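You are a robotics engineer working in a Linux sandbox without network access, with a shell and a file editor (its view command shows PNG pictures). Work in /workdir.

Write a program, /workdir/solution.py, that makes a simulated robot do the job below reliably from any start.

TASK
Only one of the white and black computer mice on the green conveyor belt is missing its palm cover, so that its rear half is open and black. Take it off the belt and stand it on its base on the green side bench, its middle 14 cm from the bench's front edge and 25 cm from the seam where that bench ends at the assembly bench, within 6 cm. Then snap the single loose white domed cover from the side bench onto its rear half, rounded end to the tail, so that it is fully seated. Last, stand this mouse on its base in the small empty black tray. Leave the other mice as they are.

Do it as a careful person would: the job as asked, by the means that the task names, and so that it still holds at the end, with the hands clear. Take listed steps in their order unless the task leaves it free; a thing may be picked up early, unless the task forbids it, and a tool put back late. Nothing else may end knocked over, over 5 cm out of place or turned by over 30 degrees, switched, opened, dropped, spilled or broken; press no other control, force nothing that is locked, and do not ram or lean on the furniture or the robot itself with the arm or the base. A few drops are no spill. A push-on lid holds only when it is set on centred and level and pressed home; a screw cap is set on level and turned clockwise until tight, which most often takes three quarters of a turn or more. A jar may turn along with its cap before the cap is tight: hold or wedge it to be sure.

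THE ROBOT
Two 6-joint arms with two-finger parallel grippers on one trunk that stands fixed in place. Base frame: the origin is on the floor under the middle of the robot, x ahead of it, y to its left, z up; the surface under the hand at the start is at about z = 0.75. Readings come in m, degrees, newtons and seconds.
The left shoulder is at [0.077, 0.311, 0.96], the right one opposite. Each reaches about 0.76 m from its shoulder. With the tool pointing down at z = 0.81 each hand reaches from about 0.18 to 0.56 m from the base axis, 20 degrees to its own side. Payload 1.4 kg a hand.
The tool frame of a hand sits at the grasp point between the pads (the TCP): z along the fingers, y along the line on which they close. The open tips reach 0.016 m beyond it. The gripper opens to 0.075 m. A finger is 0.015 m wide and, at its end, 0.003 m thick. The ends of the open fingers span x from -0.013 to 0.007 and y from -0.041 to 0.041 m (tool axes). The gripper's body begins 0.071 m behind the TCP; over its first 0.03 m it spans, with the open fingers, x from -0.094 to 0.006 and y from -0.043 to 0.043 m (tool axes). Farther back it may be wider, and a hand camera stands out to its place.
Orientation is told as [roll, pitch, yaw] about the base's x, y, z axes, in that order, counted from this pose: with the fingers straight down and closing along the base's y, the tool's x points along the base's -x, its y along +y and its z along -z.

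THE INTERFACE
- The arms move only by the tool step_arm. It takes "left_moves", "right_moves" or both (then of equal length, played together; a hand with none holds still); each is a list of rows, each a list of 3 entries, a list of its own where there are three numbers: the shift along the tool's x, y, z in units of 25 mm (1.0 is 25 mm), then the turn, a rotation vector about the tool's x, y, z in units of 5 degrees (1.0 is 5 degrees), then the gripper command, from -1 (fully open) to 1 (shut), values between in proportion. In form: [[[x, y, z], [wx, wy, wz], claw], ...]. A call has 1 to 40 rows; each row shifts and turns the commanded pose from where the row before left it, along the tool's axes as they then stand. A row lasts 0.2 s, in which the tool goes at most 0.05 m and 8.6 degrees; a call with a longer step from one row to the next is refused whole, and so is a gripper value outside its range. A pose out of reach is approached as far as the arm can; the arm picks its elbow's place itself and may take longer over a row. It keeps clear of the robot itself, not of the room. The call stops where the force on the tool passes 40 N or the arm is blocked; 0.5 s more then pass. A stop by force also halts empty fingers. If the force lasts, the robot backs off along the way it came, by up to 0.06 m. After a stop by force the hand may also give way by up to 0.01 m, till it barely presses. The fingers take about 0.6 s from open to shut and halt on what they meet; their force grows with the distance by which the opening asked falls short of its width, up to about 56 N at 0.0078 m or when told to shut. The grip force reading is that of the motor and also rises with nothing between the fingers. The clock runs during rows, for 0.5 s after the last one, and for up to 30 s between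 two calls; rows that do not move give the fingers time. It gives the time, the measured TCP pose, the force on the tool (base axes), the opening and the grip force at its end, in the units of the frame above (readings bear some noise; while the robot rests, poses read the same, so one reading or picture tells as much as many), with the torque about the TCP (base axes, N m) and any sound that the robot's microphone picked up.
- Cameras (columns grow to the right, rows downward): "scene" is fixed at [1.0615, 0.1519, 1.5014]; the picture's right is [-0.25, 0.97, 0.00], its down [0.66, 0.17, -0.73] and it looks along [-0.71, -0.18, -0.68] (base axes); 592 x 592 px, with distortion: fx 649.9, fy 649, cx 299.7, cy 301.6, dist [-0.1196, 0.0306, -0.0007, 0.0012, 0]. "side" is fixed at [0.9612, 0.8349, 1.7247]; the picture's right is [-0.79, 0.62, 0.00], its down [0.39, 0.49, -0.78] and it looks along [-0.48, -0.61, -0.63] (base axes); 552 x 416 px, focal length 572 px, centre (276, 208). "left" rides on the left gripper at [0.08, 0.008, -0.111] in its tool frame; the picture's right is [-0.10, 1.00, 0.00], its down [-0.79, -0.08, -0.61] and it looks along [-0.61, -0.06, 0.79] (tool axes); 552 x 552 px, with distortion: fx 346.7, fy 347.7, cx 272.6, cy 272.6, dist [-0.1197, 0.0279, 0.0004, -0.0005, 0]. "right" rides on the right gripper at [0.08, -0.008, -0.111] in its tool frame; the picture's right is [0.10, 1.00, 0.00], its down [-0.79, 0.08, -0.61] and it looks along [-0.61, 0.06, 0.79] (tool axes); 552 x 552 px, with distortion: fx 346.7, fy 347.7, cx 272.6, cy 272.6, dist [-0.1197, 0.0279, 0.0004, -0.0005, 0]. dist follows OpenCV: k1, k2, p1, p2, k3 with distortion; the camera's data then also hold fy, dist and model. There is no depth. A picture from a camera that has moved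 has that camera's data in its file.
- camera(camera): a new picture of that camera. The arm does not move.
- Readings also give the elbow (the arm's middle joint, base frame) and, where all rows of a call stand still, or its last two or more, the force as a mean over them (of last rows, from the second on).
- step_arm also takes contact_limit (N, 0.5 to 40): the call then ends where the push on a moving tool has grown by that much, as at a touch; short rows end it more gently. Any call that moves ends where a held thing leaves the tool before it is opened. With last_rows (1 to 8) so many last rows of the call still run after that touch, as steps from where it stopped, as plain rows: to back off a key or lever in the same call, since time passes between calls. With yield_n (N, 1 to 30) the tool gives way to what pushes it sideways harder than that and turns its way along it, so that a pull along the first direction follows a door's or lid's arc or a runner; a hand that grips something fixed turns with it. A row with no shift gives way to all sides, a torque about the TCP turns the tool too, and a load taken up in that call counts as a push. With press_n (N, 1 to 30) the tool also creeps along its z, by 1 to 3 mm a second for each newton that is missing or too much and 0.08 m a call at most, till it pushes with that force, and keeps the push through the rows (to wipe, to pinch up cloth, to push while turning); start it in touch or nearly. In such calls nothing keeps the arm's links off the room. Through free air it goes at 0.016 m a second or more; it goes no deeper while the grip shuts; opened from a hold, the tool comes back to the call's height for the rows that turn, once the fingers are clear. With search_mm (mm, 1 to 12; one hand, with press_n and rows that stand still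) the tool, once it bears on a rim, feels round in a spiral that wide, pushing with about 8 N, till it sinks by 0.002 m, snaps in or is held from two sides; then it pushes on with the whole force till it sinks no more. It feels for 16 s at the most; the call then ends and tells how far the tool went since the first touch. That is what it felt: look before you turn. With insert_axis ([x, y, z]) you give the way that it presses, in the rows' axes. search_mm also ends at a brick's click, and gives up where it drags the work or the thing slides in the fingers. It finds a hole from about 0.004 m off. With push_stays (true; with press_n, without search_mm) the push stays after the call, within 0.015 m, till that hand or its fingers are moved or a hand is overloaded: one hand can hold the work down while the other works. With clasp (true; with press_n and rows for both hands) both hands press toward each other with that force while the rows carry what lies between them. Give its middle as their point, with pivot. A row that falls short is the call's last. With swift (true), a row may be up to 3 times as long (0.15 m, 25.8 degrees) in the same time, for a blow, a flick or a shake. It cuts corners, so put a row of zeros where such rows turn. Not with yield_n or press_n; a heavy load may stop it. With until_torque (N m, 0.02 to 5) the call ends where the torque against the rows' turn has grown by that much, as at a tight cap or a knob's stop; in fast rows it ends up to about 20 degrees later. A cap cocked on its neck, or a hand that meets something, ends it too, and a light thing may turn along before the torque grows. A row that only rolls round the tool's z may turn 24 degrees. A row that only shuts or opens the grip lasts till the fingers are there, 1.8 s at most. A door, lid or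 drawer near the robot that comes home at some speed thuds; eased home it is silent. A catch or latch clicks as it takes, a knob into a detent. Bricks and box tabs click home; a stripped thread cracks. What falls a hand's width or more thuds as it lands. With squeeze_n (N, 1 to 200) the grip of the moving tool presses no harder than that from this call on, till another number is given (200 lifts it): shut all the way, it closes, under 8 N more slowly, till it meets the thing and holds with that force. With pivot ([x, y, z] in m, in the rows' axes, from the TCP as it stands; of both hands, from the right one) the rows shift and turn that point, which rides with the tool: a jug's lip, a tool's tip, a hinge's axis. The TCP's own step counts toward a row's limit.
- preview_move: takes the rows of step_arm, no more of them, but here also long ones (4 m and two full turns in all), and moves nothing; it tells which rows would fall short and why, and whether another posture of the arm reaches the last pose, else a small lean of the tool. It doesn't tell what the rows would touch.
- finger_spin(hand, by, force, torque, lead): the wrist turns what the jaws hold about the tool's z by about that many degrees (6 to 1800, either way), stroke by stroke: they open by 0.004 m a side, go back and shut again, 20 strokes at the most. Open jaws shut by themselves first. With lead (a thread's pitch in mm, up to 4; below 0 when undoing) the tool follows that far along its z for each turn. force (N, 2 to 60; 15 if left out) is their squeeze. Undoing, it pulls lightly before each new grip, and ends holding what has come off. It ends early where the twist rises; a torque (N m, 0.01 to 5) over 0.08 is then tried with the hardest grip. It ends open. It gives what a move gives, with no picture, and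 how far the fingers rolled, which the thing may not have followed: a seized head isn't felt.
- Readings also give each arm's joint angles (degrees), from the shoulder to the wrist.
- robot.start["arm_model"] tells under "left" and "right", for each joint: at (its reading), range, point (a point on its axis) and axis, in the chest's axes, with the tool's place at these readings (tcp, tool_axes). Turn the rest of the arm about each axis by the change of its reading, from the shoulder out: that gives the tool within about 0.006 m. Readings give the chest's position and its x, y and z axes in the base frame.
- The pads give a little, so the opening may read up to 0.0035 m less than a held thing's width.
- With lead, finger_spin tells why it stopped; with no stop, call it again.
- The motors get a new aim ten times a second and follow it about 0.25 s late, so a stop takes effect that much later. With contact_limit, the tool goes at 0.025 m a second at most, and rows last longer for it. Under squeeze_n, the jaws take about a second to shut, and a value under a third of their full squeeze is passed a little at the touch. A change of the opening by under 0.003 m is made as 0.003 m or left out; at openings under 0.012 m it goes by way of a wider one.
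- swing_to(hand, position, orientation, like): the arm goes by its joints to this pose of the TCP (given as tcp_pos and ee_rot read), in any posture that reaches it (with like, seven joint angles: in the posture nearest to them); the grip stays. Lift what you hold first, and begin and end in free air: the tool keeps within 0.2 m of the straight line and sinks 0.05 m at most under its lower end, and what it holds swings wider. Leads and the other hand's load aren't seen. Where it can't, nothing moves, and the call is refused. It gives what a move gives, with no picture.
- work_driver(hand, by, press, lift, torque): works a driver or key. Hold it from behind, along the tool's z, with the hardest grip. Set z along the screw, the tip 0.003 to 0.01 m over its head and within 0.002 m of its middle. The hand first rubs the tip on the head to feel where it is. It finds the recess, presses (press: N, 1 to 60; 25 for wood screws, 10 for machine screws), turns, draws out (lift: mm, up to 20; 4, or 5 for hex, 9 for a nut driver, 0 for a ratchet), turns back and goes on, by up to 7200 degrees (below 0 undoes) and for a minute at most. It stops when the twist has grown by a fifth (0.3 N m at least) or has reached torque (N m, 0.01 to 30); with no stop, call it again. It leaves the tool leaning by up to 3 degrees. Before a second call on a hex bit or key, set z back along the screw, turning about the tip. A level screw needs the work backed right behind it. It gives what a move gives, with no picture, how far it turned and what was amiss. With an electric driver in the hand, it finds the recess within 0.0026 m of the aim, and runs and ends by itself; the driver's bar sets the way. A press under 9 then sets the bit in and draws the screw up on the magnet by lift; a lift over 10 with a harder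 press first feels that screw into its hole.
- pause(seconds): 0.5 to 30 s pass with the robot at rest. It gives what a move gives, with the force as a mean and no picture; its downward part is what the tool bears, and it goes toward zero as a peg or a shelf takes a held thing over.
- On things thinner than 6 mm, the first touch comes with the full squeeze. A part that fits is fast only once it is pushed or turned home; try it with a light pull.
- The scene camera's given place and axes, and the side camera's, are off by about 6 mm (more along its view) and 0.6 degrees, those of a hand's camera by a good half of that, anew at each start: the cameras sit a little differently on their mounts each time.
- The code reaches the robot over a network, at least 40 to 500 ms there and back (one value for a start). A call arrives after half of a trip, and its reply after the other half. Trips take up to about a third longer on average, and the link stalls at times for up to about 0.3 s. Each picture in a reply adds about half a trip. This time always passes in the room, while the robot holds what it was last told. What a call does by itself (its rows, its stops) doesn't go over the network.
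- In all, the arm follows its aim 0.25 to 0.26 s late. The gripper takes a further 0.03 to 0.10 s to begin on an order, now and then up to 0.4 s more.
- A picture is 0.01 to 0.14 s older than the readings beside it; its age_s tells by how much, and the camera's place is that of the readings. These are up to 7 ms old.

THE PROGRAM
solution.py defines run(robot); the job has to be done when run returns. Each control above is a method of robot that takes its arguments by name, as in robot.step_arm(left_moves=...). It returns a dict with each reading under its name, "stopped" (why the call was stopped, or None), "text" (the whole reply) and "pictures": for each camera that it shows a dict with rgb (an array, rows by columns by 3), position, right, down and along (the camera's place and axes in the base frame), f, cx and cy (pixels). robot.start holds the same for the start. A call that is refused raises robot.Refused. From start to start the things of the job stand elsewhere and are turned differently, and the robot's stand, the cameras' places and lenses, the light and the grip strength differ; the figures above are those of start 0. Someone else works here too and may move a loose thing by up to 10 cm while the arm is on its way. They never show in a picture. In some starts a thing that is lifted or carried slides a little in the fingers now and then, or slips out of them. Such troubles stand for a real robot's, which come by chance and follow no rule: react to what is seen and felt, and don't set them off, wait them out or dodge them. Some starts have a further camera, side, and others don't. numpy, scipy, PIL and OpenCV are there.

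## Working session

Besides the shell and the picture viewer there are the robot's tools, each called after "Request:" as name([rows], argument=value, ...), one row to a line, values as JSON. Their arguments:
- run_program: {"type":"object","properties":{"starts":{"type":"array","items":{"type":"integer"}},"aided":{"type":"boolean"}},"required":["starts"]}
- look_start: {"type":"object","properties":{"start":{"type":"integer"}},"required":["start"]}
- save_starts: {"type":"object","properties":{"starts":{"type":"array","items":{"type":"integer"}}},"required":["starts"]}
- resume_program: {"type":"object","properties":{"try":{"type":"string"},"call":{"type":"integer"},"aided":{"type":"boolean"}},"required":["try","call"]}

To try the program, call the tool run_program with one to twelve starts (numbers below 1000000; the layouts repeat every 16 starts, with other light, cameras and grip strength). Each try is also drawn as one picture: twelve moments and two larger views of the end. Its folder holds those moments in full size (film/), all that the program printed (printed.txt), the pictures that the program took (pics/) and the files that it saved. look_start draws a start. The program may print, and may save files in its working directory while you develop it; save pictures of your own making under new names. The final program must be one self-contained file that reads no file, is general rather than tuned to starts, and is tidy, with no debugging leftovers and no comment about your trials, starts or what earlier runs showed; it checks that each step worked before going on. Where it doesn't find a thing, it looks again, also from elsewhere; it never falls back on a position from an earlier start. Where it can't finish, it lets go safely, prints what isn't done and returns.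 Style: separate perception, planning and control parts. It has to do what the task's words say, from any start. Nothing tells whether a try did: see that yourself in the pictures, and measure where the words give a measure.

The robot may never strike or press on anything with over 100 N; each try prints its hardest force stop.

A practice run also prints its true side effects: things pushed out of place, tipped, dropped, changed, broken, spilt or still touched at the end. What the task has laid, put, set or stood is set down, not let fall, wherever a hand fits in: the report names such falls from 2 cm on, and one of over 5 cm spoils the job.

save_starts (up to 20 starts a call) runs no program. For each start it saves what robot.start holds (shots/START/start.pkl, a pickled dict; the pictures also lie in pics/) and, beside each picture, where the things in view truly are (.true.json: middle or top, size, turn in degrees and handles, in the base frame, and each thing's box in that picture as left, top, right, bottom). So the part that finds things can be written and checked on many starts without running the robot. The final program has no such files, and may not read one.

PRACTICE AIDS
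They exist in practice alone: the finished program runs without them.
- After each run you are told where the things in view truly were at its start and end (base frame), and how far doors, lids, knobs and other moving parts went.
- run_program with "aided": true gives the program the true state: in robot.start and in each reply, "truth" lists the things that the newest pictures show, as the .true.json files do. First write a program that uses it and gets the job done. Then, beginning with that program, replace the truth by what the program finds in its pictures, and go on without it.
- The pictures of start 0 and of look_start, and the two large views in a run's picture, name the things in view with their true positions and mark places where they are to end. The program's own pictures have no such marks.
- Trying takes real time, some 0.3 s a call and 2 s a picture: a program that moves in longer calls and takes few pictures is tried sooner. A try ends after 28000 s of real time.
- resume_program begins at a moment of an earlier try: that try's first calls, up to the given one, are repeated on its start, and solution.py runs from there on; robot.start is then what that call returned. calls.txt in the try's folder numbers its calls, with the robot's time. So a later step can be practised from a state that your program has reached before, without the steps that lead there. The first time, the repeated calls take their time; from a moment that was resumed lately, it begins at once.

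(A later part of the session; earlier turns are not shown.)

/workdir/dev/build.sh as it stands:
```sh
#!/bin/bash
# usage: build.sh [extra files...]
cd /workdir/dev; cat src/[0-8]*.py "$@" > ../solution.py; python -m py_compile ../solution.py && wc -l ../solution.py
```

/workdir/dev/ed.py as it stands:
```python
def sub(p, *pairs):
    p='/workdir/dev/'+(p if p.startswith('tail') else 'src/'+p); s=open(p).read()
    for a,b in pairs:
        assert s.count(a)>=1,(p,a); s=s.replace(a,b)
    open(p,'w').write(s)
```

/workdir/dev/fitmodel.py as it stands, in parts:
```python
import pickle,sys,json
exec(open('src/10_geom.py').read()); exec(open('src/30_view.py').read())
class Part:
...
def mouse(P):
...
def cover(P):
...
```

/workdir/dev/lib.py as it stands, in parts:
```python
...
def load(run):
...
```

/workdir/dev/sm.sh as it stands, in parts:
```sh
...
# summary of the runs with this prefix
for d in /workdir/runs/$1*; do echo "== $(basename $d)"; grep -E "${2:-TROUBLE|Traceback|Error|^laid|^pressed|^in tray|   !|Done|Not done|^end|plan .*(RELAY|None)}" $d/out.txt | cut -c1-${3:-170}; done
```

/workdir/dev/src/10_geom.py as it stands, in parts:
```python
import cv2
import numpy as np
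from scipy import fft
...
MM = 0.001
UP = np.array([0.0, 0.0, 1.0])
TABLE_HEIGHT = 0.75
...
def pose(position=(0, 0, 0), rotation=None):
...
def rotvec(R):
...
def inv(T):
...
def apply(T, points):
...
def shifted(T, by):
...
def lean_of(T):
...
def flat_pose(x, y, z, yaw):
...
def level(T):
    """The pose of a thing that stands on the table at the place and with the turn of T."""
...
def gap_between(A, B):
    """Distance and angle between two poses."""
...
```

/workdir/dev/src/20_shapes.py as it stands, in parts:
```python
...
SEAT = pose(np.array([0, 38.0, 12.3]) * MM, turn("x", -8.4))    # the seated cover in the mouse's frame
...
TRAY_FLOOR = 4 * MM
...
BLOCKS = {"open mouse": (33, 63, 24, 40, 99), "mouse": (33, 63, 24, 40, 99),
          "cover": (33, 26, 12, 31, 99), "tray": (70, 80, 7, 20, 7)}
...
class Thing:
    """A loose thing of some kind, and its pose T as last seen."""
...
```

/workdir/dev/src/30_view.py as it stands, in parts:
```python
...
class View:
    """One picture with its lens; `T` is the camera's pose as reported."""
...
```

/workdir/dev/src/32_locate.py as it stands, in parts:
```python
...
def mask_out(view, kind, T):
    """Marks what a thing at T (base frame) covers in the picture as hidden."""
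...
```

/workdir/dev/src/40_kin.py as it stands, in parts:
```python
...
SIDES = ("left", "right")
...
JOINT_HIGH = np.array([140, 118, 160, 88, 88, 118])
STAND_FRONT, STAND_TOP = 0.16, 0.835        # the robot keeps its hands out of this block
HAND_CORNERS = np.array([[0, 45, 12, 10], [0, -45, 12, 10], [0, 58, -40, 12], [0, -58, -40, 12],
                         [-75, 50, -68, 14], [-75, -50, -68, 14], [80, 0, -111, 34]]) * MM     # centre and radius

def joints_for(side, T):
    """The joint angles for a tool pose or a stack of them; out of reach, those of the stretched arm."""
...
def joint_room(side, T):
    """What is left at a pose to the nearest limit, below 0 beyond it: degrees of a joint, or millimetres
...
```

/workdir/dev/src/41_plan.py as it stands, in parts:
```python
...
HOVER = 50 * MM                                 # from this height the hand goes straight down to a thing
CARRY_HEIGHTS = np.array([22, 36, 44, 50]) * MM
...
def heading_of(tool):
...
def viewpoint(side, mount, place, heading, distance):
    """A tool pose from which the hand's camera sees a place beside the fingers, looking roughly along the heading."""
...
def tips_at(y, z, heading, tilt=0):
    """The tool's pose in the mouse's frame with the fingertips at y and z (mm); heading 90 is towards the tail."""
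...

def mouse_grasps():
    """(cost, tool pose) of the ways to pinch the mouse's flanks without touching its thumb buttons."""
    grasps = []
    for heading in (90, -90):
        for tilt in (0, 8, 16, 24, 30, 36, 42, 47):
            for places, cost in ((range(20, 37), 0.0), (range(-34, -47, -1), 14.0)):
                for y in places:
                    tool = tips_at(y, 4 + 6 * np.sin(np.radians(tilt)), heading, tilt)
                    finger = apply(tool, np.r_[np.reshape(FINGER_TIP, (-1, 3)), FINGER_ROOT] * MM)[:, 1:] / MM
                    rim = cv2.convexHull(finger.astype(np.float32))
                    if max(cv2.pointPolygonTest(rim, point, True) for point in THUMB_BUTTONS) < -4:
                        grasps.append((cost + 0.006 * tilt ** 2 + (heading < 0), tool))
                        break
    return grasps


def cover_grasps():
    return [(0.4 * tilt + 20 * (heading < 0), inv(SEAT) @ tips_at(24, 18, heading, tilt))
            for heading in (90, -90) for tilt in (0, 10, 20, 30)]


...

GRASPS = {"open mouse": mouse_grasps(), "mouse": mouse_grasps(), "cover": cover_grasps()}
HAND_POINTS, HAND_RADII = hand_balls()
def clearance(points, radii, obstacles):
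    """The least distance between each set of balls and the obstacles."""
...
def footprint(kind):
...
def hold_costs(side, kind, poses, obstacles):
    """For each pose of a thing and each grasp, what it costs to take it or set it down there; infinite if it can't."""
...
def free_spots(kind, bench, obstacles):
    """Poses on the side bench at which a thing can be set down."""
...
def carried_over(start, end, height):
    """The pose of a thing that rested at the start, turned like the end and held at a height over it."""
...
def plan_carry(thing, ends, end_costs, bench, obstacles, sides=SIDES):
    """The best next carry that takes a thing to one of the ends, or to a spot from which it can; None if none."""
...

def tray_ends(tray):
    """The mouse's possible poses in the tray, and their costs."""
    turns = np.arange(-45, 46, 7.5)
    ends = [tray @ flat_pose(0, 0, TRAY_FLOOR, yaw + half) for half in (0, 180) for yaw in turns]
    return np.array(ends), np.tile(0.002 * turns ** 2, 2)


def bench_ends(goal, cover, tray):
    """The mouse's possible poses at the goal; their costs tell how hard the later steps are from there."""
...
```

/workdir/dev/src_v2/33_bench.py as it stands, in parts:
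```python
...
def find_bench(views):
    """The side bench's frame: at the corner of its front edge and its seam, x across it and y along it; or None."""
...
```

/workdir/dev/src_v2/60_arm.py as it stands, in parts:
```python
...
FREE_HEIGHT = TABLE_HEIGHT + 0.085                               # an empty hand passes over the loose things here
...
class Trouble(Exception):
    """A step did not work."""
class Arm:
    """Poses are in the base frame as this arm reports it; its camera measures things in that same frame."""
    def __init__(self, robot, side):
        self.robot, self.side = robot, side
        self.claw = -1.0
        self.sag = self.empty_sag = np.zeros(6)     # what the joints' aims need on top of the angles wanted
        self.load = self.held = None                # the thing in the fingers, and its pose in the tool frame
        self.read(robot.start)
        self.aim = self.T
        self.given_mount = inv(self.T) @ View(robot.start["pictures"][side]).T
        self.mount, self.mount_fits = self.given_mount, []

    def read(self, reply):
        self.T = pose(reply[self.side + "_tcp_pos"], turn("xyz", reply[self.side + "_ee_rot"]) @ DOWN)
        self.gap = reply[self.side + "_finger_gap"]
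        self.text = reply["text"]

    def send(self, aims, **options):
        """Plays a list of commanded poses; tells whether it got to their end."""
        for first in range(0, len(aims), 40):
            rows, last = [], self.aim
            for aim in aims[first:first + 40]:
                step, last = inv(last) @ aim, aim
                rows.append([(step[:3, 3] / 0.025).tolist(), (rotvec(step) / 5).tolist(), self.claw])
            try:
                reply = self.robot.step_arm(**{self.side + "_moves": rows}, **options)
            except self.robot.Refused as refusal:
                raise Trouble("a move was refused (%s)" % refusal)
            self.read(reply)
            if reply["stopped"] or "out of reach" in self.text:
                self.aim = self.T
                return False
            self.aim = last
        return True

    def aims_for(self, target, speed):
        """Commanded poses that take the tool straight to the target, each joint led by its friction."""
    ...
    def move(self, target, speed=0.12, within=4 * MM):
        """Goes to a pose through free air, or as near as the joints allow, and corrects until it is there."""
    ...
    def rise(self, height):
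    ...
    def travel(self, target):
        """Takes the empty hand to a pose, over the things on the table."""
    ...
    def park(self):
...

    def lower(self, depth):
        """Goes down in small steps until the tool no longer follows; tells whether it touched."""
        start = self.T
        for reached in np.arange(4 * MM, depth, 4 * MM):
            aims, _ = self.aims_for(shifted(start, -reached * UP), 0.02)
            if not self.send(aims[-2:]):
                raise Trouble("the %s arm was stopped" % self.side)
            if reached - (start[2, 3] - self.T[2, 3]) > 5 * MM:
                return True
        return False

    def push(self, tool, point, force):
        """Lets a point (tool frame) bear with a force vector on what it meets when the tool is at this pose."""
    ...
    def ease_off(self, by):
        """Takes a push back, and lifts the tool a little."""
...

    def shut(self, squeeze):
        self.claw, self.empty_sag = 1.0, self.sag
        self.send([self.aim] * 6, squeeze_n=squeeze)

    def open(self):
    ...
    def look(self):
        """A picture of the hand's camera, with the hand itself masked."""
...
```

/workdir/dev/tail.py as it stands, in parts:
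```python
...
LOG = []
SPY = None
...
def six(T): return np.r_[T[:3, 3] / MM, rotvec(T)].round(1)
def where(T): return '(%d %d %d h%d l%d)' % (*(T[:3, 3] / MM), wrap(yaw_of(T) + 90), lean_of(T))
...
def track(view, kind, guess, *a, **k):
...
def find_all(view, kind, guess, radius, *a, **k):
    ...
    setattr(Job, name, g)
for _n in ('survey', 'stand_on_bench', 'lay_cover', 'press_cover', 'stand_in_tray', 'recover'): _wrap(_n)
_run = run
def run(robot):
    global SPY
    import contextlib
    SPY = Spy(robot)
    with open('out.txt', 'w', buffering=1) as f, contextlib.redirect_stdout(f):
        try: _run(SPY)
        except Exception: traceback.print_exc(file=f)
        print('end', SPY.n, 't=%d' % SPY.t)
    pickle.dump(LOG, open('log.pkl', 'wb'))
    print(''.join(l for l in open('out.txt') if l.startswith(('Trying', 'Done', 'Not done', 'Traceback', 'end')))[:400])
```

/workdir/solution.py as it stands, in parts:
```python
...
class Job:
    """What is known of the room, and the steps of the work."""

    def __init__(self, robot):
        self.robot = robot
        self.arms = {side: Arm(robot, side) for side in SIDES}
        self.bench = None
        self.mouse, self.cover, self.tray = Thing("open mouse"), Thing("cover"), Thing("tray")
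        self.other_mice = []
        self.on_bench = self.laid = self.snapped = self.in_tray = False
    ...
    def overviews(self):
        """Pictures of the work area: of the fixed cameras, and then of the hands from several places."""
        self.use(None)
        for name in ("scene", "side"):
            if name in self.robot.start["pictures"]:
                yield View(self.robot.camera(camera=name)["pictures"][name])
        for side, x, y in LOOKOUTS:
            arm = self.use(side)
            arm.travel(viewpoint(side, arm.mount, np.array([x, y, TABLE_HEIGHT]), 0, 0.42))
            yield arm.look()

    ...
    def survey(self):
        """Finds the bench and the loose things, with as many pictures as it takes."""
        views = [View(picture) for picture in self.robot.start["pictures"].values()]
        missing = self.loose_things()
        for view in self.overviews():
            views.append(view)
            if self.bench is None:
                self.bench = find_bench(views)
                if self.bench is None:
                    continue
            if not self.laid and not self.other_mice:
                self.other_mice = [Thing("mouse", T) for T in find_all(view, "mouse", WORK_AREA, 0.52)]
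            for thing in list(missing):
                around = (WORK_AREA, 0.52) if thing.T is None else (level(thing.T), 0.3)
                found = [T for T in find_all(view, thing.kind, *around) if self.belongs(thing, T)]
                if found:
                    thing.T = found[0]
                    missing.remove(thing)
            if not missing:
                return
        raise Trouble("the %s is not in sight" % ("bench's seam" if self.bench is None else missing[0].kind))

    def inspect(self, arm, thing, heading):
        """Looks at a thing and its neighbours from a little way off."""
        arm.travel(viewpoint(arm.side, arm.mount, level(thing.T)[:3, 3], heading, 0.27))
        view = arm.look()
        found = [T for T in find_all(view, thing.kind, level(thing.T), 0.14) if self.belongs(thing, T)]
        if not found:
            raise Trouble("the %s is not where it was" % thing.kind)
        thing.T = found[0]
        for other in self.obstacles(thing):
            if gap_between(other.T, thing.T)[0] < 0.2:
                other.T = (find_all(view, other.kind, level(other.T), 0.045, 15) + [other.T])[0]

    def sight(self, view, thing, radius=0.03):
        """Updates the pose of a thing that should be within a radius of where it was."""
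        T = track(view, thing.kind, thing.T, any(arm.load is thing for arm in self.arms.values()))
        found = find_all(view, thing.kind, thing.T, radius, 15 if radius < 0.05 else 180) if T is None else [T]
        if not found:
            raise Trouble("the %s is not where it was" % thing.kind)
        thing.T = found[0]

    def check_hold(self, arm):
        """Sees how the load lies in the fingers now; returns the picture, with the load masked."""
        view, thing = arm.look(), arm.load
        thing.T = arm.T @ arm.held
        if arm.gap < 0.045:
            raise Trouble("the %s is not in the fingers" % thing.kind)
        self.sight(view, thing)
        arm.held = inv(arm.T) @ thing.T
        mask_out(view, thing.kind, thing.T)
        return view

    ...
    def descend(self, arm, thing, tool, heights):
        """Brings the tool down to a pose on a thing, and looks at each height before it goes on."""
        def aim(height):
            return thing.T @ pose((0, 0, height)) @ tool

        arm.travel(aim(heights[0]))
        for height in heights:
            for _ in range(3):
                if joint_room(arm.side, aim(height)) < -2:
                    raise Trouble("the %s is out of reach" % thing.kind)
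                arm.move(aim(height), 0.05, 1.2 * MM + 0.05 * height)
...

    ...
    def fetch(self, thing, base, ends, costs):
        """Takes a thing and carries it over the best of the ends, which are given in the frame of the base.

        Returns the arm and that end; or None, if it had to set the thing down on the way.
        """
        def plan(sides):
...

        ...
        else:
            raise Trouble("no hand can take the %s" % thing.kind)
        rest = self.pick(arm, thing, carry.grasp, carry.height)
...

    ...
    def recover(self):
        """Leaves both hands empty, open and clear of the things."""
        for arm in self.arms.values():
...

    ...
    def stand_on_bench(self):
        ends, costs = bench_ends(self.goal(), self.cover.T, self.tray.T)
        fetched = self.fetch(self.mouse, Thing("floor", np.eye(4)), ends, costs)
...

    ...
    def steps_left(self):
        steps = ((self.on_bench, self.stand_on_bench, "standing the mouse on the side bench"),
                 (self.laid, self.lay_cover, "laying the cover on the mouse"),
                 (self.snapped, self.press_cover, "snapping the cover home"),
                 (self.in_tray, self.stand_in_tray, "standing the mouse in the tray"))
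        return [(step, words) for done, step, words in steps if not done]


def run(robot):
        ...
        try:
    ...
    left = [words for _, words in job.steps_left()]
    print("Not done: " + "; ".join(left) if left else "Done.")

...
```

```bash
cd /workdir/dev && python - <<'E'
from ed import sub
sub('40_kin.py',('0.16, 0.835 ','0.155, 0.824'),
('''[[0, 45, 12, 10], [0, -45, 12, 10], [0, 58, -40, 12], [0, -58, -40, 12],
                         [-75, 50, -68, 14], [-75, -50, -68, 14], [80, 0, -111, 34]]''','''[[0, 45, 12, 15], [0, -45, 12, 15], [0, 58, -40, 17], [0, -58, -40, 17],
                         [-75, 50, -68, 19], [-75, -50, -68, 19], [80, 0, -111, 34]]'''))
sub('41_plan.py',('''    return [(0.4 * tilt + 20 * (heading < 0), inv(SEAT) @ tips_at(24, 18, heading, tilt))
            for heading in (90, -90) for tilt in (0, 10, 20, 30)]''','''    return [(0.4 * abs(tilt) + 20 * (heading < 0), inv(SEAT) @ tips_at(24, 18, heading, tilt))
            for heading in (90, -90) for tilt in (0, -8, 10, 20, 30)]'''),
('def mouse_grasps():','def mouse_grasps(tilts):'),('for tilt in (0, 8, 16, 24, 30, 36, 42, 47):','for tilt in tilts:'),
('''GRASPS = {"open mouse": mouse_grasps(), "mouse": mouse_grasps(), "cover": cover_grasps()}''',
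'''GRASPS = {"open mouse": mouse_grasps((0, 8, 16, 24, 30, 36, 42, 47)),
          "mouse": mouse_grasps((0, 8, 16, 24, 30)),
          "cover": cover_grasps()}'''))
sub('41_plan.py',('''def tray_ends(tray):''','''def best_end(side, tool, held, ends, costs):
    """Of the ends for a thing that the tool holds at the pose `held`, the index of the best in reach, or None."""
    tools = ends @ inv(held)
    room = np.minimum(joint_room(side, tools), joint_room(side, pose(CARRY_HEIGHTS[1] * UP) @ tools))
    turns = abs(joints_for(side, tools) - joints_for(side, tool))[:, [0, 5]].sum(1)
    total = np.where(room > 1, costs + 0.03 * np.maximum(20 - room, 0) ** 2 + 0.1 * turns, np.inf)
    return int(total.argmin()) if np.isfinite(total.min()) else None


def hand_for_seat(mouse, preferred):
    """The arm and the grasp with which to reach a cover that lies on the mouse, or None."""
    costs = {side: hold_costs(side, "cover", [mouse @ SEAT], [])[0] + 10 * (side != preferred) for side in SIDES}
    side = min(SIDES, key=lambda side: costs[side].min())
    return (side, GRASPS["cover"][costs[side].argmin()][1]) if np.isfinite(costs[side].min()) else None


def tray_ends(tray):'''))
sub('60_arm.py',
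('''        self.text = reply["text"]
''','''        self.upward_force = reply[self.side + "_wrist_force"][2]
        self.snaps += reply["text"].count("snap")
'''),
('''        self.claw = -1.0
        self.sag =''','''        self.claw, self.snaps = -1.0, 0
        self.sag ='''),
('''        """Plays a list of commanded poses; tells whether it got to their end."""''','''        """Plays a list of commanded poses; tells whether it got to their end or near it."""'''),
('''            if reply["stopped"] or "out of reach" in self.text:
                self.aim = self.T
                return False
''','''            if reply["stopped"] or "out of reach" in reply["text"]:
                self.aim = self.T
                return not reply["stopped"] and gap_between(self.T, aims[-1])[0] < 0.015
'''),
('''    def lower(self, depth):
        """Goes down in small steps until the tool no longer follows; tells whether it touched."""
        start = self.T
        for reached in np.arange(4 * MM, depth, 4 * MM):
            aims, _ = self.aims_for(shifted(start, -reached * UP), 0.02)
            if not self.send(aims[-2:]):
                raise Trouble("the %s arm was stopped" % self.side)
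            if reached - (start[2, 3] - self.T[2, 3]) > 5 * MM:
                return True
        return False
''','''    def lower(self, expected):
        """Goes down in small steps until the tool no longer follows, which it should do after the expected way."""
        start, lags, forces, depth = self.T, [], [], 0.0
        while depth < expected + 0.035:
            near = depth > expected - 0.016
            depth += (2 if near else 4) * MM
            aims, _ = self.aims_for(shifted(start, -depth * UP), 0.02)
            if not self.send(aims[-2:]):
                raise Trouble("the %s arm was stopped" % self.side)
            lags.append(depth - (start[2, 3] - self.T[2, 3]))
            forces.append(self.upward_force)
            held_back = lags[-1] - min(lags[-6:])
            pushed_back = len(forces) > 2 and forces[-1] > np.median(forces[:-1]) + 3 and held_back > 1.2 * MM
            if held_back > 7 * MM or (near and (held_back > 4 * MM or pushed_back)):
                return
        raise Trouble("the %s hand found nothing to set its load on" % self.side)
'''))
E
cat > src/70_job.py <<'E'


# ======================================================================================
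# The job
# ======================================================================================

GOAL_ON_BENCH = pose((0.14, 0.25, 0))       # from the front edge, and from the seam
BENCH_DEPTH = 0.31                          # from the front edge to the belt
SQUEEZE = {"open mouse": 22, "mouse": 22, "cover": 12}
PRESSES = ((39, 28), (41, 31), (37, 31))    # where along the mouse (mm), and how hard (N)
WORK_AREA = flat_pose(0.45, 0.0, TABLE_HEIGHT, 0)
LOOKOUTS = (("right", 0.36, -0.12), ("left", 0.6, 0.2), ("left", 0.36, 0.1), ("right", 0.34, -0.35),
            ("right", 0.6, -0.02), ("left", 0.62, 0.38))
MOST_STEPS, MOST_TROUBLES = 24, 10


def centred(error):
    """Whether a cover at this pose relative to its seat lies in its guides."""
    return abs(error[:2, 3]).max() < 1.4 * MM and error[2, 3] < 2.8 * MM and np.linalg.norm(rotvec(error)) < 2.2


def stands_in(tray, mouse):
    """Whether a mouse stands upright on the tray's floor."""
    local = inv(tray) @ mouse
    inside = (abs(apply(local, footprint("mouse"))[:, :2]) < np.array(BLOCKS["tray"][:2]) * MM - 2 * MM).all()
    return inside and lean_of(local) < 6 and local[2, 3] < TRAY_FLOOR + 11 * MM


class Job:
    """What is known of the room, and the steps of the work."""

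    def __init__(self, robot):
        self.robot = robot
        self.arms = {side: Arm(robot, side) for side in SIDES}
        self.working = None
        self.bench = None
        self.mouse, self.cover, self.tray = Thing("open mouse"), Thing("cover"), Thing("tray")
        self.other_mice = []
        self.on_bench = self.snapped = self.in_tray = False
        self.presses = 0

    @property
    def covered(self):
        """Whether the cover lies on the mouse, snapped or not."""
        return self.mouse.kind == "mouse"

    # ---------------------------------------------------------------- looking

    def use(self, side):
        """Takes all other arms out of the way, and returns this one."""
        for arm in self.arms.values():
            if arm.side != side:
                arm.park()
        self.working = side
        return self.arms.get(side)

    def overviews(self):
        """Pictures of the work area: of the fixed cameras, and then of the hands from several places."""
        self.use(None)
        for name in ("scene", "side"):
            if name in self.robot.start["pictures"]:
                yield View(self.robot.camera(camera=name)["pictures"][name])
        for side, x, y in LOOKOUTS:
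            arm = self.use(side)
            arm.travel(viewpoint(side, arm.mount, np.array([x, y, TABLE_HEIGHT]), 0, 0.42))
            yield arm.look()

    def loose_things(self):
        return [self.mouse, self.tray] + [self.cover] * (not self.covered)

    def obstacles(self, thing):
        return [other for other in self.loose_things() + self.other_mice if other is not thing]

    def find(self, view, kind, guess, radius, spread=180):
        """The pose of the job's own thing of this kind, leaving aside what belongs to the other mice; or None."""
        for T in find_all(view, kind, guess, radius, spread):
            across, along, _ = apply(inv(self.bench), T[:3, 3])
            if kind == "mouse" and across > BENCH_DEPTH + 0.04 and along > -0.02:
                continue
            if kind == "cover" and (across > BENCH_DEPTH or along < -0.12):
                continue
            if across > 0 and clearance(T[None, :3, 3], 0, self.other_mice) > 5 * MM:
                return T
        return None

    def survey(self):
        """Finds the bench and the loose things, with as many pictures as it takes."""
        views = [View(picture) for picture in self.robot.start["pictures"].values()]
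        kinds = ["mouse"] if self.snapped else ["open mouse"] + ["mouse"] * self.on_bench
        seen = []
        for view in self.overviews():
            views.append(view)
            if self.bench is None:
                self.bench = find_bench(views)
                if self.bench is None:
                    continue
            if not seen:
                mice = [T for T in find_all(view, "mouse", WORK_AREA, 0.52)
                        if apply(inv(self.bench), T[:3, 3])[0] > BENCH_DEPTH + 0.04]
                self.other_mice = [Thing("mouse", T) for T in mice] or self.other_mice
            for thing in (self.mouse, self.tray, self.cover):
                if thing in seen or thing not in self.loose_things():
                    continue
                around = (WORK_AREA, 0.52) if thing.T is None else (level(thing.T), 0.3)
                for kind in kinds if thing is self.mouse else [thing.kind]:
                    T = self.find(view, kind, *around)
                    if T is not None:
                        thing.kind, thing.T = kind, T
                        seen.append(thing)
                        break
            missing = [thing for thing in self.loose_things() if thing not in seen]
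            if not missing:
                self.on_bench = self.on_bench and (self.covered or self.mouse_at_goal(0.045))
                return
        raise Trouble("the %s is not in sight" % ("bench's seam" if self.bench is None else missing[0].kind))

    def inspect(self, arm, thing, heading):
        """Looks at a thing and its neighbours from a little way off."""
        arm.travel(viewpoint(arm.side, arm.mount, level(thing.T)[:3, 3], heading, 0.27))
        view = arm.look()
        T = self.find(view, thing.kind, level(thing.T), 0.045, 15)
        T = self.find(view, thing.kind, level(thing.T), 0.14) if T is None else T
        if T is None:
            raise Trouble("the %s is not where it was" % thing.kind)
        thing.T = T
        for other in self.obstacles(thing):
            if gap_between(other.T, thing.T)[0] < 0.2:
                other.T = (find_all(view, other.kind, level(other.T), 0.045, 15) + [other.T])[0]

    def sight(self, view, thing, radius=0.03, held=False):
        """Updates the pose of a thing that should be within a radius of where it was."""
        T = track(view, thing.kind, thing.T, held)
        if T is None:
            T = (find_all(view, thing.kind, thing.T, radius, 15 if radius < 0.05 else 180) + [None])[0]
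        if T is None:
            raise Trouble("the %s is not where it was" % thing.kind)
        thing.T = T

    def check_hold(self, arm):
        """Sees how the load lies in the fingers now; returns the picture, with the load masked."""
        view, thing = arm.look(), arm.load
        thing.T = arm.T @ arm.held
        if not arm.holds():
            raise Trouble("the %s is not in the fingers" % thing.kind)
        self.sight(view, thing, held=True)
        arm.held = inv(arm.T) @ thing.T
        mask_out(view, thing.kind, thing.T)
        return view

    def cover_error(self, view):
        """Sees the cover and the mouse under it in one picture; returns the cover's pose relative to its seat."""
        body = Thing("open mouse", self.mouse.T)
        self.sight(view, self.cover)
        mask_out(view, "cover", self.cover.T)
        self.sight(view, body)
        self.mouse.T = body.T
        return inv(self.mouse.T @ SEAT) @ self.cover.T

    def mouse_at_goal(self, within):
        return np.linalg.norm((self.mouse.T - self.bench @ GOAL_ON_BENCH)[:2, 3]) < within and lean_of(self.mouse.T) < 15

    # ---------------------------------------------------------------- handling

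    def descend(self, arm, thing, tool, heights):
        """Brings the tool down to a pose on a thing, and looks at each height before it goes on."""
        def aim(height):
            return thing.T @ pose((0, 0, height)) @ tool

        arm.travel(aim(heights[0]))
        for height in heights:
            for _ in range(3):
                if joint_room(arm.side, aim(height)) < -2:
                    raise Trouble("the %s is out of reach" % thing.kind)
                arm.move(aim(height), 0.05, 1.2 * MM + 0.05 * height)
                self.sight(arm.look(), thing)
                miss = gap_between(arm.T, aim(height))[0]
                if miss < 2.5 * MM + 0.07 * height:
                    break
            if miss > 6 * MM + 0.15 * height:
                raise Trouble("the hand does not get to the %s" % thing.kind)

    def pick(self, arm, thing, grasp, heights, lift):
        """Grips a thing and lifts it; returns the pose in which it rested."""
        self.descend(arm, thing, grasp, heights)
        arm.shut(SQUEEZE[thing.kind])
        if not arm.holds():
            raise Trouble("the fingers missed the %s" % thing.kind)
        self.sight(arm.look(), thing)
        rest = thing.T
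        arm.load, arm.held = thing, inv(arm.T) @ rest
        arm.move(shifted(arm.T, lift * UP), 0.05)
        self.check_hold(arm)
        return rest

    def fetch(self, thing, base, ends, costs):
        """Takes a thing and carries it over the best of the ends, which are given in the frame of the base.

        Returns the arm that holds it; or None, if it had to set the thing down on the way.
        """
        def plan(sides):
            return plan_carry(thing, base.T @ ends, costs, self.bench, self.obstacles(thing), sides)

        rough = plan(SIDES)
        heading = heading_of(thing.T @ rough.grasp) if rough else 0
        first = rough.side if rough else "left" if thing.T[1, 3] > 0 else "right"
        for side in sorted(SIDES, key=lambda side: side != first):
            arm = self.use(side)
            self.inspect(arm, thing, heading)
            carry = plan([side])
            if carry:
                break
        else:
            raise Trouble("no hand can take the %s" % thing.kind)
        rest = self.pick(arm, thing, carry.grasp, (HOVER, 15 * MM, 0), carry.height)
        arm.move(carried_over(rest, carry.end, carry.height) @ inv(arm.held), 0.1)
        if carry.relay:
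            self.set_down(arm, carry.height)
            return None
        return arm

    def let_go(self, arm):
        """Opens the fingers and lifts them clear; returns the picture from there."""
        arm.load.T = arm.T @ arm.held
        arm.open()
        arm.move(shifted(arm.T, HOVER * UP), 0.06)
        return arm.look()

    def set_down(self, arm, height):
        """Lowers the load from about this height until it stands, lets go, and sees where it is."""
        thing = arm.load
        self.check_hold(arm)
        arm.lower(height)
        self.sight(self.let_go(arm), thing)

    def put_aside(self, arm):
        """Takes the load over the nearest free spot of the side bench."""
        thing = arm.load
        spots = free_spots(thing.kind, self.bench, self.obstacles(thing))
        tools = np.array([carried_over(thing.T, spot, CARRY_HEIGHTS[-1]) for spot in spots]) @ inv(arm.held)
        tools = tools[joint_room(arm.side, pose(-CARRY_HEIGHTS[-1] * UP) @ tools) > 5]
        tools = tools[joint_room(arm.side, tools) > 5]
        if len(tools):
            nearest = min(tools, key=lambda T: np.dot(gap_between(arm.T, T), (1, 0.002)))
            arm.rise(nearest[2, 3])
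            arm.move(nearest, 0.08)

    def recover(self):
        """Leaves both hands empty, open and clear of the things."""
        for arm in self.arms.values():
            if arm.load is not None:
                arm.load.T = arm.T @ arm.held
            if arm.load is not None and arm.holds():
                with suppress(Trouble):
                    self.put_aside(arm)
                with suppress(Trouble):
                    arm.lower((arm.T @ arm.held)[2, 3] - TABLE_HEIGHT)
                arm.load.T = arm.T @ arm.held
            with suppress(Trouble):
                if arm.claw > 0:
                    arm.open()
                arm.rise(FREE_HEIGHT)

    # ---------------------------------------------------------------- the steps

    def stand_on_bench(self):
        ends, costs = bench_ends(self.bench @ GOAL_ON_BENCH, self.cover.T, self.tray.T)
        arm = self.fetch(self.mouse, Thing("floor", np.eye(4)), ends, costs)
        if arm:
            self.set_down(arm, (arm.T @ arm.held)[2, 3] - TABLE_HEIGHT)
            self.on_bench = self.mouse_at_goal(0.025)

    def bring_cover(self):
        arm = self.fetch(self.cover, self.mouse, np.array([SEAT]), np.zeros(1))
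        if arm:
            expected = self.mouse.T
            self.sight(self.check_hold(arm), self.mouse, 0.14)
            if not self.mouse_at_goal(0.045) and gap_between(expected, self.mouse.T)[0] > 0.03:
                raise Trouble("the mouse is no longer at its place on the bench")
            self.lay_cover(arm, (38, 24, 12, 6, 3))

    def lay_cover(self, arm, heights):
        """Guides the held cover down to its seat by these heights (mm), watching both, and lets go of it."""
        def over_seat(height):
            return self.mouse.T @ pose((0, 0.5 * MM, height)) @ SEAT @ inv(arm.held)

        for height in np.array(heights) * MM:
            for _ in range(3 if height > 5 * MM else 5):
                if joint_room(arm.side, over_seat(height)) < -1:
                    raise Trouble("the cover's seat is out of reach")
                arm.move(over_seat(height), 0.04, 0.8 * MM + 0.04 * height)
                self.sight(self.check_hold(arm), self.mouse)
                miss = np.linalg.norm((inv(self.mouse.T) @ self.cover.T - SEAT)[:2, 3] - [0, 0.5 * MM])
                if miss < 0.7 * MM + 0.12 * height:
                    break
        arm.push(over_seat(0), arm.held[:3, 3], -2.5 * self.mouse.T[:3, 2])
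        self.mouse.kind = "mouse"
        self.let_go(arm)

    def seat_cover(self):
        """Presses the cover home if it lies centred on the mouse, and else lays it anew."""
        hand = hand_for_seat(self.mouse.T, self.working)
        if hand is None:
            raise Trouble("no hand can reach the cover's seat")
        side, grasp = hand
        if side != self.working:
            self.inspect(self.use(side), self.mouse, heading_of(self.mouse.T @ SEAT @ grasp))
            self.cover.T = self.mouse.T @ SEAT
        arm = self.arms[side]
        arm.travel(pose(HOVER * UP) @ self.cover.T @ grasp)
        if centred(self.cover_error(arm.look())) and self.presses < len(PRESSES):
            snaps = arm.snaps
            self.press(arm, heading_of(SEAT @ grasp), *PRESSES[self.presses])
            self.presses += 1
            self.snapped = arm.snaps > snaps
            arm.travel(pose(HOVER * UP) @ self.cover.T @ grasp)
            self.snapped = centred(self.cover_error(arm.look())) and self.snapped
        else:
            self.presses = 0
            self.pick(arm, self.cover, grasp, (15 * MM, 0), 8 * MM)
            self.mouse.kind = "open mouse"
            self.sight(self.check_hold(arm), self.mouse)
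            self.lay_cover(arm, (8, 3))

    def press(self, arm, heading, y, force):
        """Pushes on the cover's dome with the shut fingertips."""
        tool = tips_at(y, np.interp(y, [33, 47], [40.2, 33.9]), heading)
        arm.shut(30)
        self.descend(arm, self.mouse, tool, (15 * MM, 4 * MM))
        arm.push(self.mouse.T @ tool, (0, 0, 16 * MM), -force * self.mouse.T[:3, 2])
        arm.ease_off(12 * MM)
        arm.move(shifted(arm.T, 10 * MM * UP), 0.05)
        arm.open()
        self.cover.T = self.mouse.T @ SEAT

    def stand_in_tray(self):
        ends, costs = tray_ends(np.eye(4))
        arm = self.fetch(self.mouse, self.tray, ends, costs)
        if not arm:
            return
        height = CARRY_HEIGHTS[1] - TRAY_FLOOR
        self.sight(self.check_hold(arm), self.tray, 0.14)
        k = best_end(arm.side, arm.T, arm.held, self.tray.T @ ends, costs)
        if k is None:
            raise Trouble("the tray is out of reach")
        for _ in range(4):
            arm.move(pose(height * UP) @ level_at(self.tray.T) @ ends[k] @ inv(arm.held), 0.06, 2 * MM)
            self.sight(self.check_hold(arm), self.tray)
            if np.linalg.norm((inv(self.tray.T) @ self.mouse.T)[:2, 3]) < 4 * MM:
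                break
        self.set_down(arm, height)
        self.check_tray(arm)

    def check_tray(self, arm):
        arm.travel(viewpoint(arm.side, arm.mount, self.tray.T[:3, 3], heading_of(arm.T), 0.27))
        view = arm.look()
        self.sight(view, self.mouse)
        mask_out(view, "mouse", self.mouse.T)
        self.sight(view, self.tray)
        self.in_tray = stands_in(self.tray.T, self.mouse.T)

    def steps_left(self):
        steps = ((self.on_bench, self.stand_on_bench, "standing the mouse on the side bench"),
                 (self.covered, self.bring_cover, "laying the cover on the mouse"),
                 (self.snapped, self.seat_cover, "snapping the cover home"),
                 (self.in_tray, self.stand_in_tray, "standing the mouse in the tray"))
        return [(step, words) for done, step, words in steps if not done]


def run(robot):
    job, surveyed, troubles = Job(robot), False, 0
    for _ in range(MOST_STEPS):
        if not job.steps_left() or troubles == MOST_TROUBLES:
            break
        try:
            if not surveyed:
                job.survey()
                surveyed = True
            job.steps_left()[0][0]()
        except Trouble as trouble:
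            print("Looking again, because", trouble)
            surveyed, troubles = False, troubles + 1
            job.recover()
    with suppress(Trouble):
        job.use(None)
    left = [words for _, words in job.steps_left()]
    print("Not done: " + "; ".join(left) if left else "Done.")
E
python - <<'E'
from ed import sub
sub('10_geom.py',('import cv2\n','from contextlib import suppress\n\nimport cv2\n'))
sub('60_arm.py',('''    def shut(self, squeeze):''','''    def holds(self):
        return self.gap > 0.045

    def shut(self, squeeze):'''))
sub('70_job.py',('level_at(self.tray.T)','self.tray.T'))
sub('tail.py',("'lay_cover', 'press_cover',","'bring_cover', 'lay_cover', 'seat_cover', 'press',"),
("_run = run\n","""_ce = Job.cover_error
def cover_error(self, view):
    e = _ce(self, view); print('error', SPY.n, six(e), centred(e)); return e
Job.cover_error = cover_error
_si = stands_in
def stands_in(a, b):
    r = _si(a, b); print('in tray', six(inv(a) @ b), r); return r
_lower = Arm.lower
def lower(self, expected):
    z = self.T[2, 3]; n = SPY.n
    try: _lower(self, expected)
    finally: print('lowered', SPY.n, 'expected %.0f went %.0f' % (expected / MM, (z - self.T[2, 3]) / MM), 'F', [e['reply'][self.side + '_wrist_force'][2] for e in LOG if e['kind'] == 'call' and e['n'] > n][-5:])
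Arm.lower = lower
_run = run
"""),("('Trying',","('Looking',"))
E
sed -i 's/\^laid|\^pressed/^error|^lowered/' sm.sh; ./build.sh tail.py; python t8.py | tail -16
```

```text
1495 ../solution.py
0 l y23 h-89 t16 h154->150 z22 | r y24 h89 t0 h0->150 z50 | r y20 h89 t0 h150->110 z36 1.3
1 l y20 h89 t8 h-63->-37 z22 | l y24 h89 t8 h0->-37 z50 | r y20 h89 t0 h-37->-72 z36 1.2
2 l y20 h-89 t24 h-150->-135 z22 | l y24 h89 t0 h0->-135 z50 | r y28 h-89 t8 h-135->-95 z36 1.2
3 l y32 h89 t36 h-60->-45 z22 | l y24 h89 t0 h0->-45 z50 | r y20 h89 t0 h-45->41 z36 1.3
4 l y25 h89 t24 h16->-45 z22 | l y24 h89 t0 h0->-45 z50 | r y20 h89 t0 h-45->45 z36 1.1
5 l y-38 h89 t30 h-65->-82 z22 | l y24 h89 t0 h0->-82 z50 | r y35 h-89 t0 h-82->-93 z36 1.1
6 l y20 h-89 t36 h167->-127 z22 | l y24 h89 t0 h0->-127 z50 | r y23 h-89 t16 h-127->-174 z36 1.1
7 l y20 h-89 t24 h-171->150 z22 | r y24 h89 t0 h0->150 z50 | r y35 h-89 t0 h150->144 z36 1.1
8 l y-36 h89 t36 h-26->-90 z22 | l y24 h89 t0 h0->-90 z50 | r y35 h-89 t0 h-90->-93 z36 1.1
9 l y28 h89 t30 h8->7 z22 | l y24 h89 t0 h0->7 z50 | r y25 h89 t24 h7->64 z36 1.1
10 l y-36 h89 t36 h-3->22 z22 | l y24 h89 t0 h0->22 z50 | l y28 h89 t30 h22->-62 z36 1.2
11 l y25 h89 t24 h-9->-45 z22 | l y24 h89 t0 h0->-45 z50 | r y20 h89 t0 h-45->-46 z36 1.0
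12 l y28 h89 t30 h0->59 z22 | l y24 h89 t8 h0->59 z50 | l y28 h-89 t8 h59->73 z36 1.0
13 l y-38 h89 t30 h-35->-82 z22 | l y24 h89 t0 h0->-82 z50 | r y35 h-89 t0 h-82->-172 z36 1.1
14 l y-34 h89 t42 h-29->-90 z22 | l y24 h89 t0 h0->-90 z50 | r y35 h-89 t0 h-90->-162 z36 1.1
15 l y36 h89 t42 h-40->-90 z22 | l y24 h89 t0 h0->-90 z50 | r y28 h-89 t8 h-90->-142 z36 1.1
```

```bash
cd /workdir/dev && python - <<'E'
from ed import sub
sub('70_job.py',
('''def centred(error):
    """Whether a cover at this pose relative to its seat lies in its guides."""
    return abs(error[:2, 3]).max() < 1.4 * MM and error[2, 3] < 2.8 * MM and np.linalg.norm(rotvec(error)) < 2.2
''','''def centred(error, slack=1):
    """Whether a cover at this pose relative to its seat lies in its guides."""
    return max(*abs(error[:3, 3]) / MM / [1.4, 1.4, 2.8], np.linalg.norm(rotvec(error)) / 2.2) < slack
'''),
('self.on_bench = self.snapped = self.in_tray = False','self.on_bench = self.in_tray = False'),
('''    # ---------------------------------------------------------------- looking
''','''    @property
    def snapped(self):
        return self.covered and any(arm.heard_snap for arm in self.arms.values())

    def forget_snap(self):
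        for arm in self.arms.values():
            arm.heard_snap = False

    # ---------------------------------------------------------------- looking
'''),
('''        kinds = ["mouse"] if self.snapped else ["open mouse"] + ["mouse"] * self.on_bench
''','''        kinds = ["mouse", "open mouse"] if self.snapped else ["open mouse"] + ["mouse"] * self.on_bench
'''),
('''                self.on_bench = self.on_bench and (self.covered or self.mouse_at_goal(0.045))
                return
''','''                self.working = None
                if not self.covered:
                    self.on_bench = self.on_bench and self.mouse_at_goal(0.045)
                    self.forget_snap()
                return
'''),
('''            snaps = arm.snaps
            self.press(arm, heading_of(SEAT @ grasp), *PRESSES[self.presses])
            self.presses += 1
            self.snapped = arm.snaps > snaps
            arm.travel(pose(HOVER * UP) @ self.cover.T @ grasp)
            self.snapped = centred(self.cover_error(arm.look())) and self.snapped
''','''            self.presses += 1
            self.press(arm, heading_of(SEAT @ grasp), *PRESSES[self.presses - 1])
            arm.travel(pose(HOVER * UP) @ self.cover.T @ grasp)
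            if not centred(self.cover_error(arm.look()), 2):
                self.forget_snap()
'''))
sub('60_arm.py',('self.claw, self.snaps = -1.0, 0','self.claw, self.heard_snap = -1.0, False'),('self.snaps += reply["text"].count("snap")','self.heard_snap |= "snap" in reply["text"]'))
sub('tail.py',('centred(e)); return e','centred(e)); return e'))
E
grep -h "snap" ../runs/017_start2/out.txt; python - <<'E'
import pickle
L=pickle.load(open('/workdir/runs/017_start2/log.pkl','rb'))
print([e['reply']['text'] for e in L if e['kind']=='call' and 'snap' in e['reply']['text']][0][-400:])
E
./build.sh tail.py
```

```text
   ! 77 step_arm ['heard: snap']
orce: [-0.08, -0.26, -0.07]
right_torque: [-0.01, 0.01, 0.0]
right_finger_gap: 0.075
right_grip_force: 0.1
right_joint angles: [-34.0, 10.1, 0.0, 100.8, 69.6, 90.4, -14.0]
right_elbow: [0.1149, -0.337, 1.2199]
left joints allow a turn about the tool's z of: [20.0, -220.0]
chest position: [-0.0001, -0.0, 0.96]
chest axes: [[1.0, 0.0, 0.0002], [0.0, 1.0, 0.0001], [-0.0002, -0.0001, 1.0]]
heard: snap
1505 ../solution.py
```

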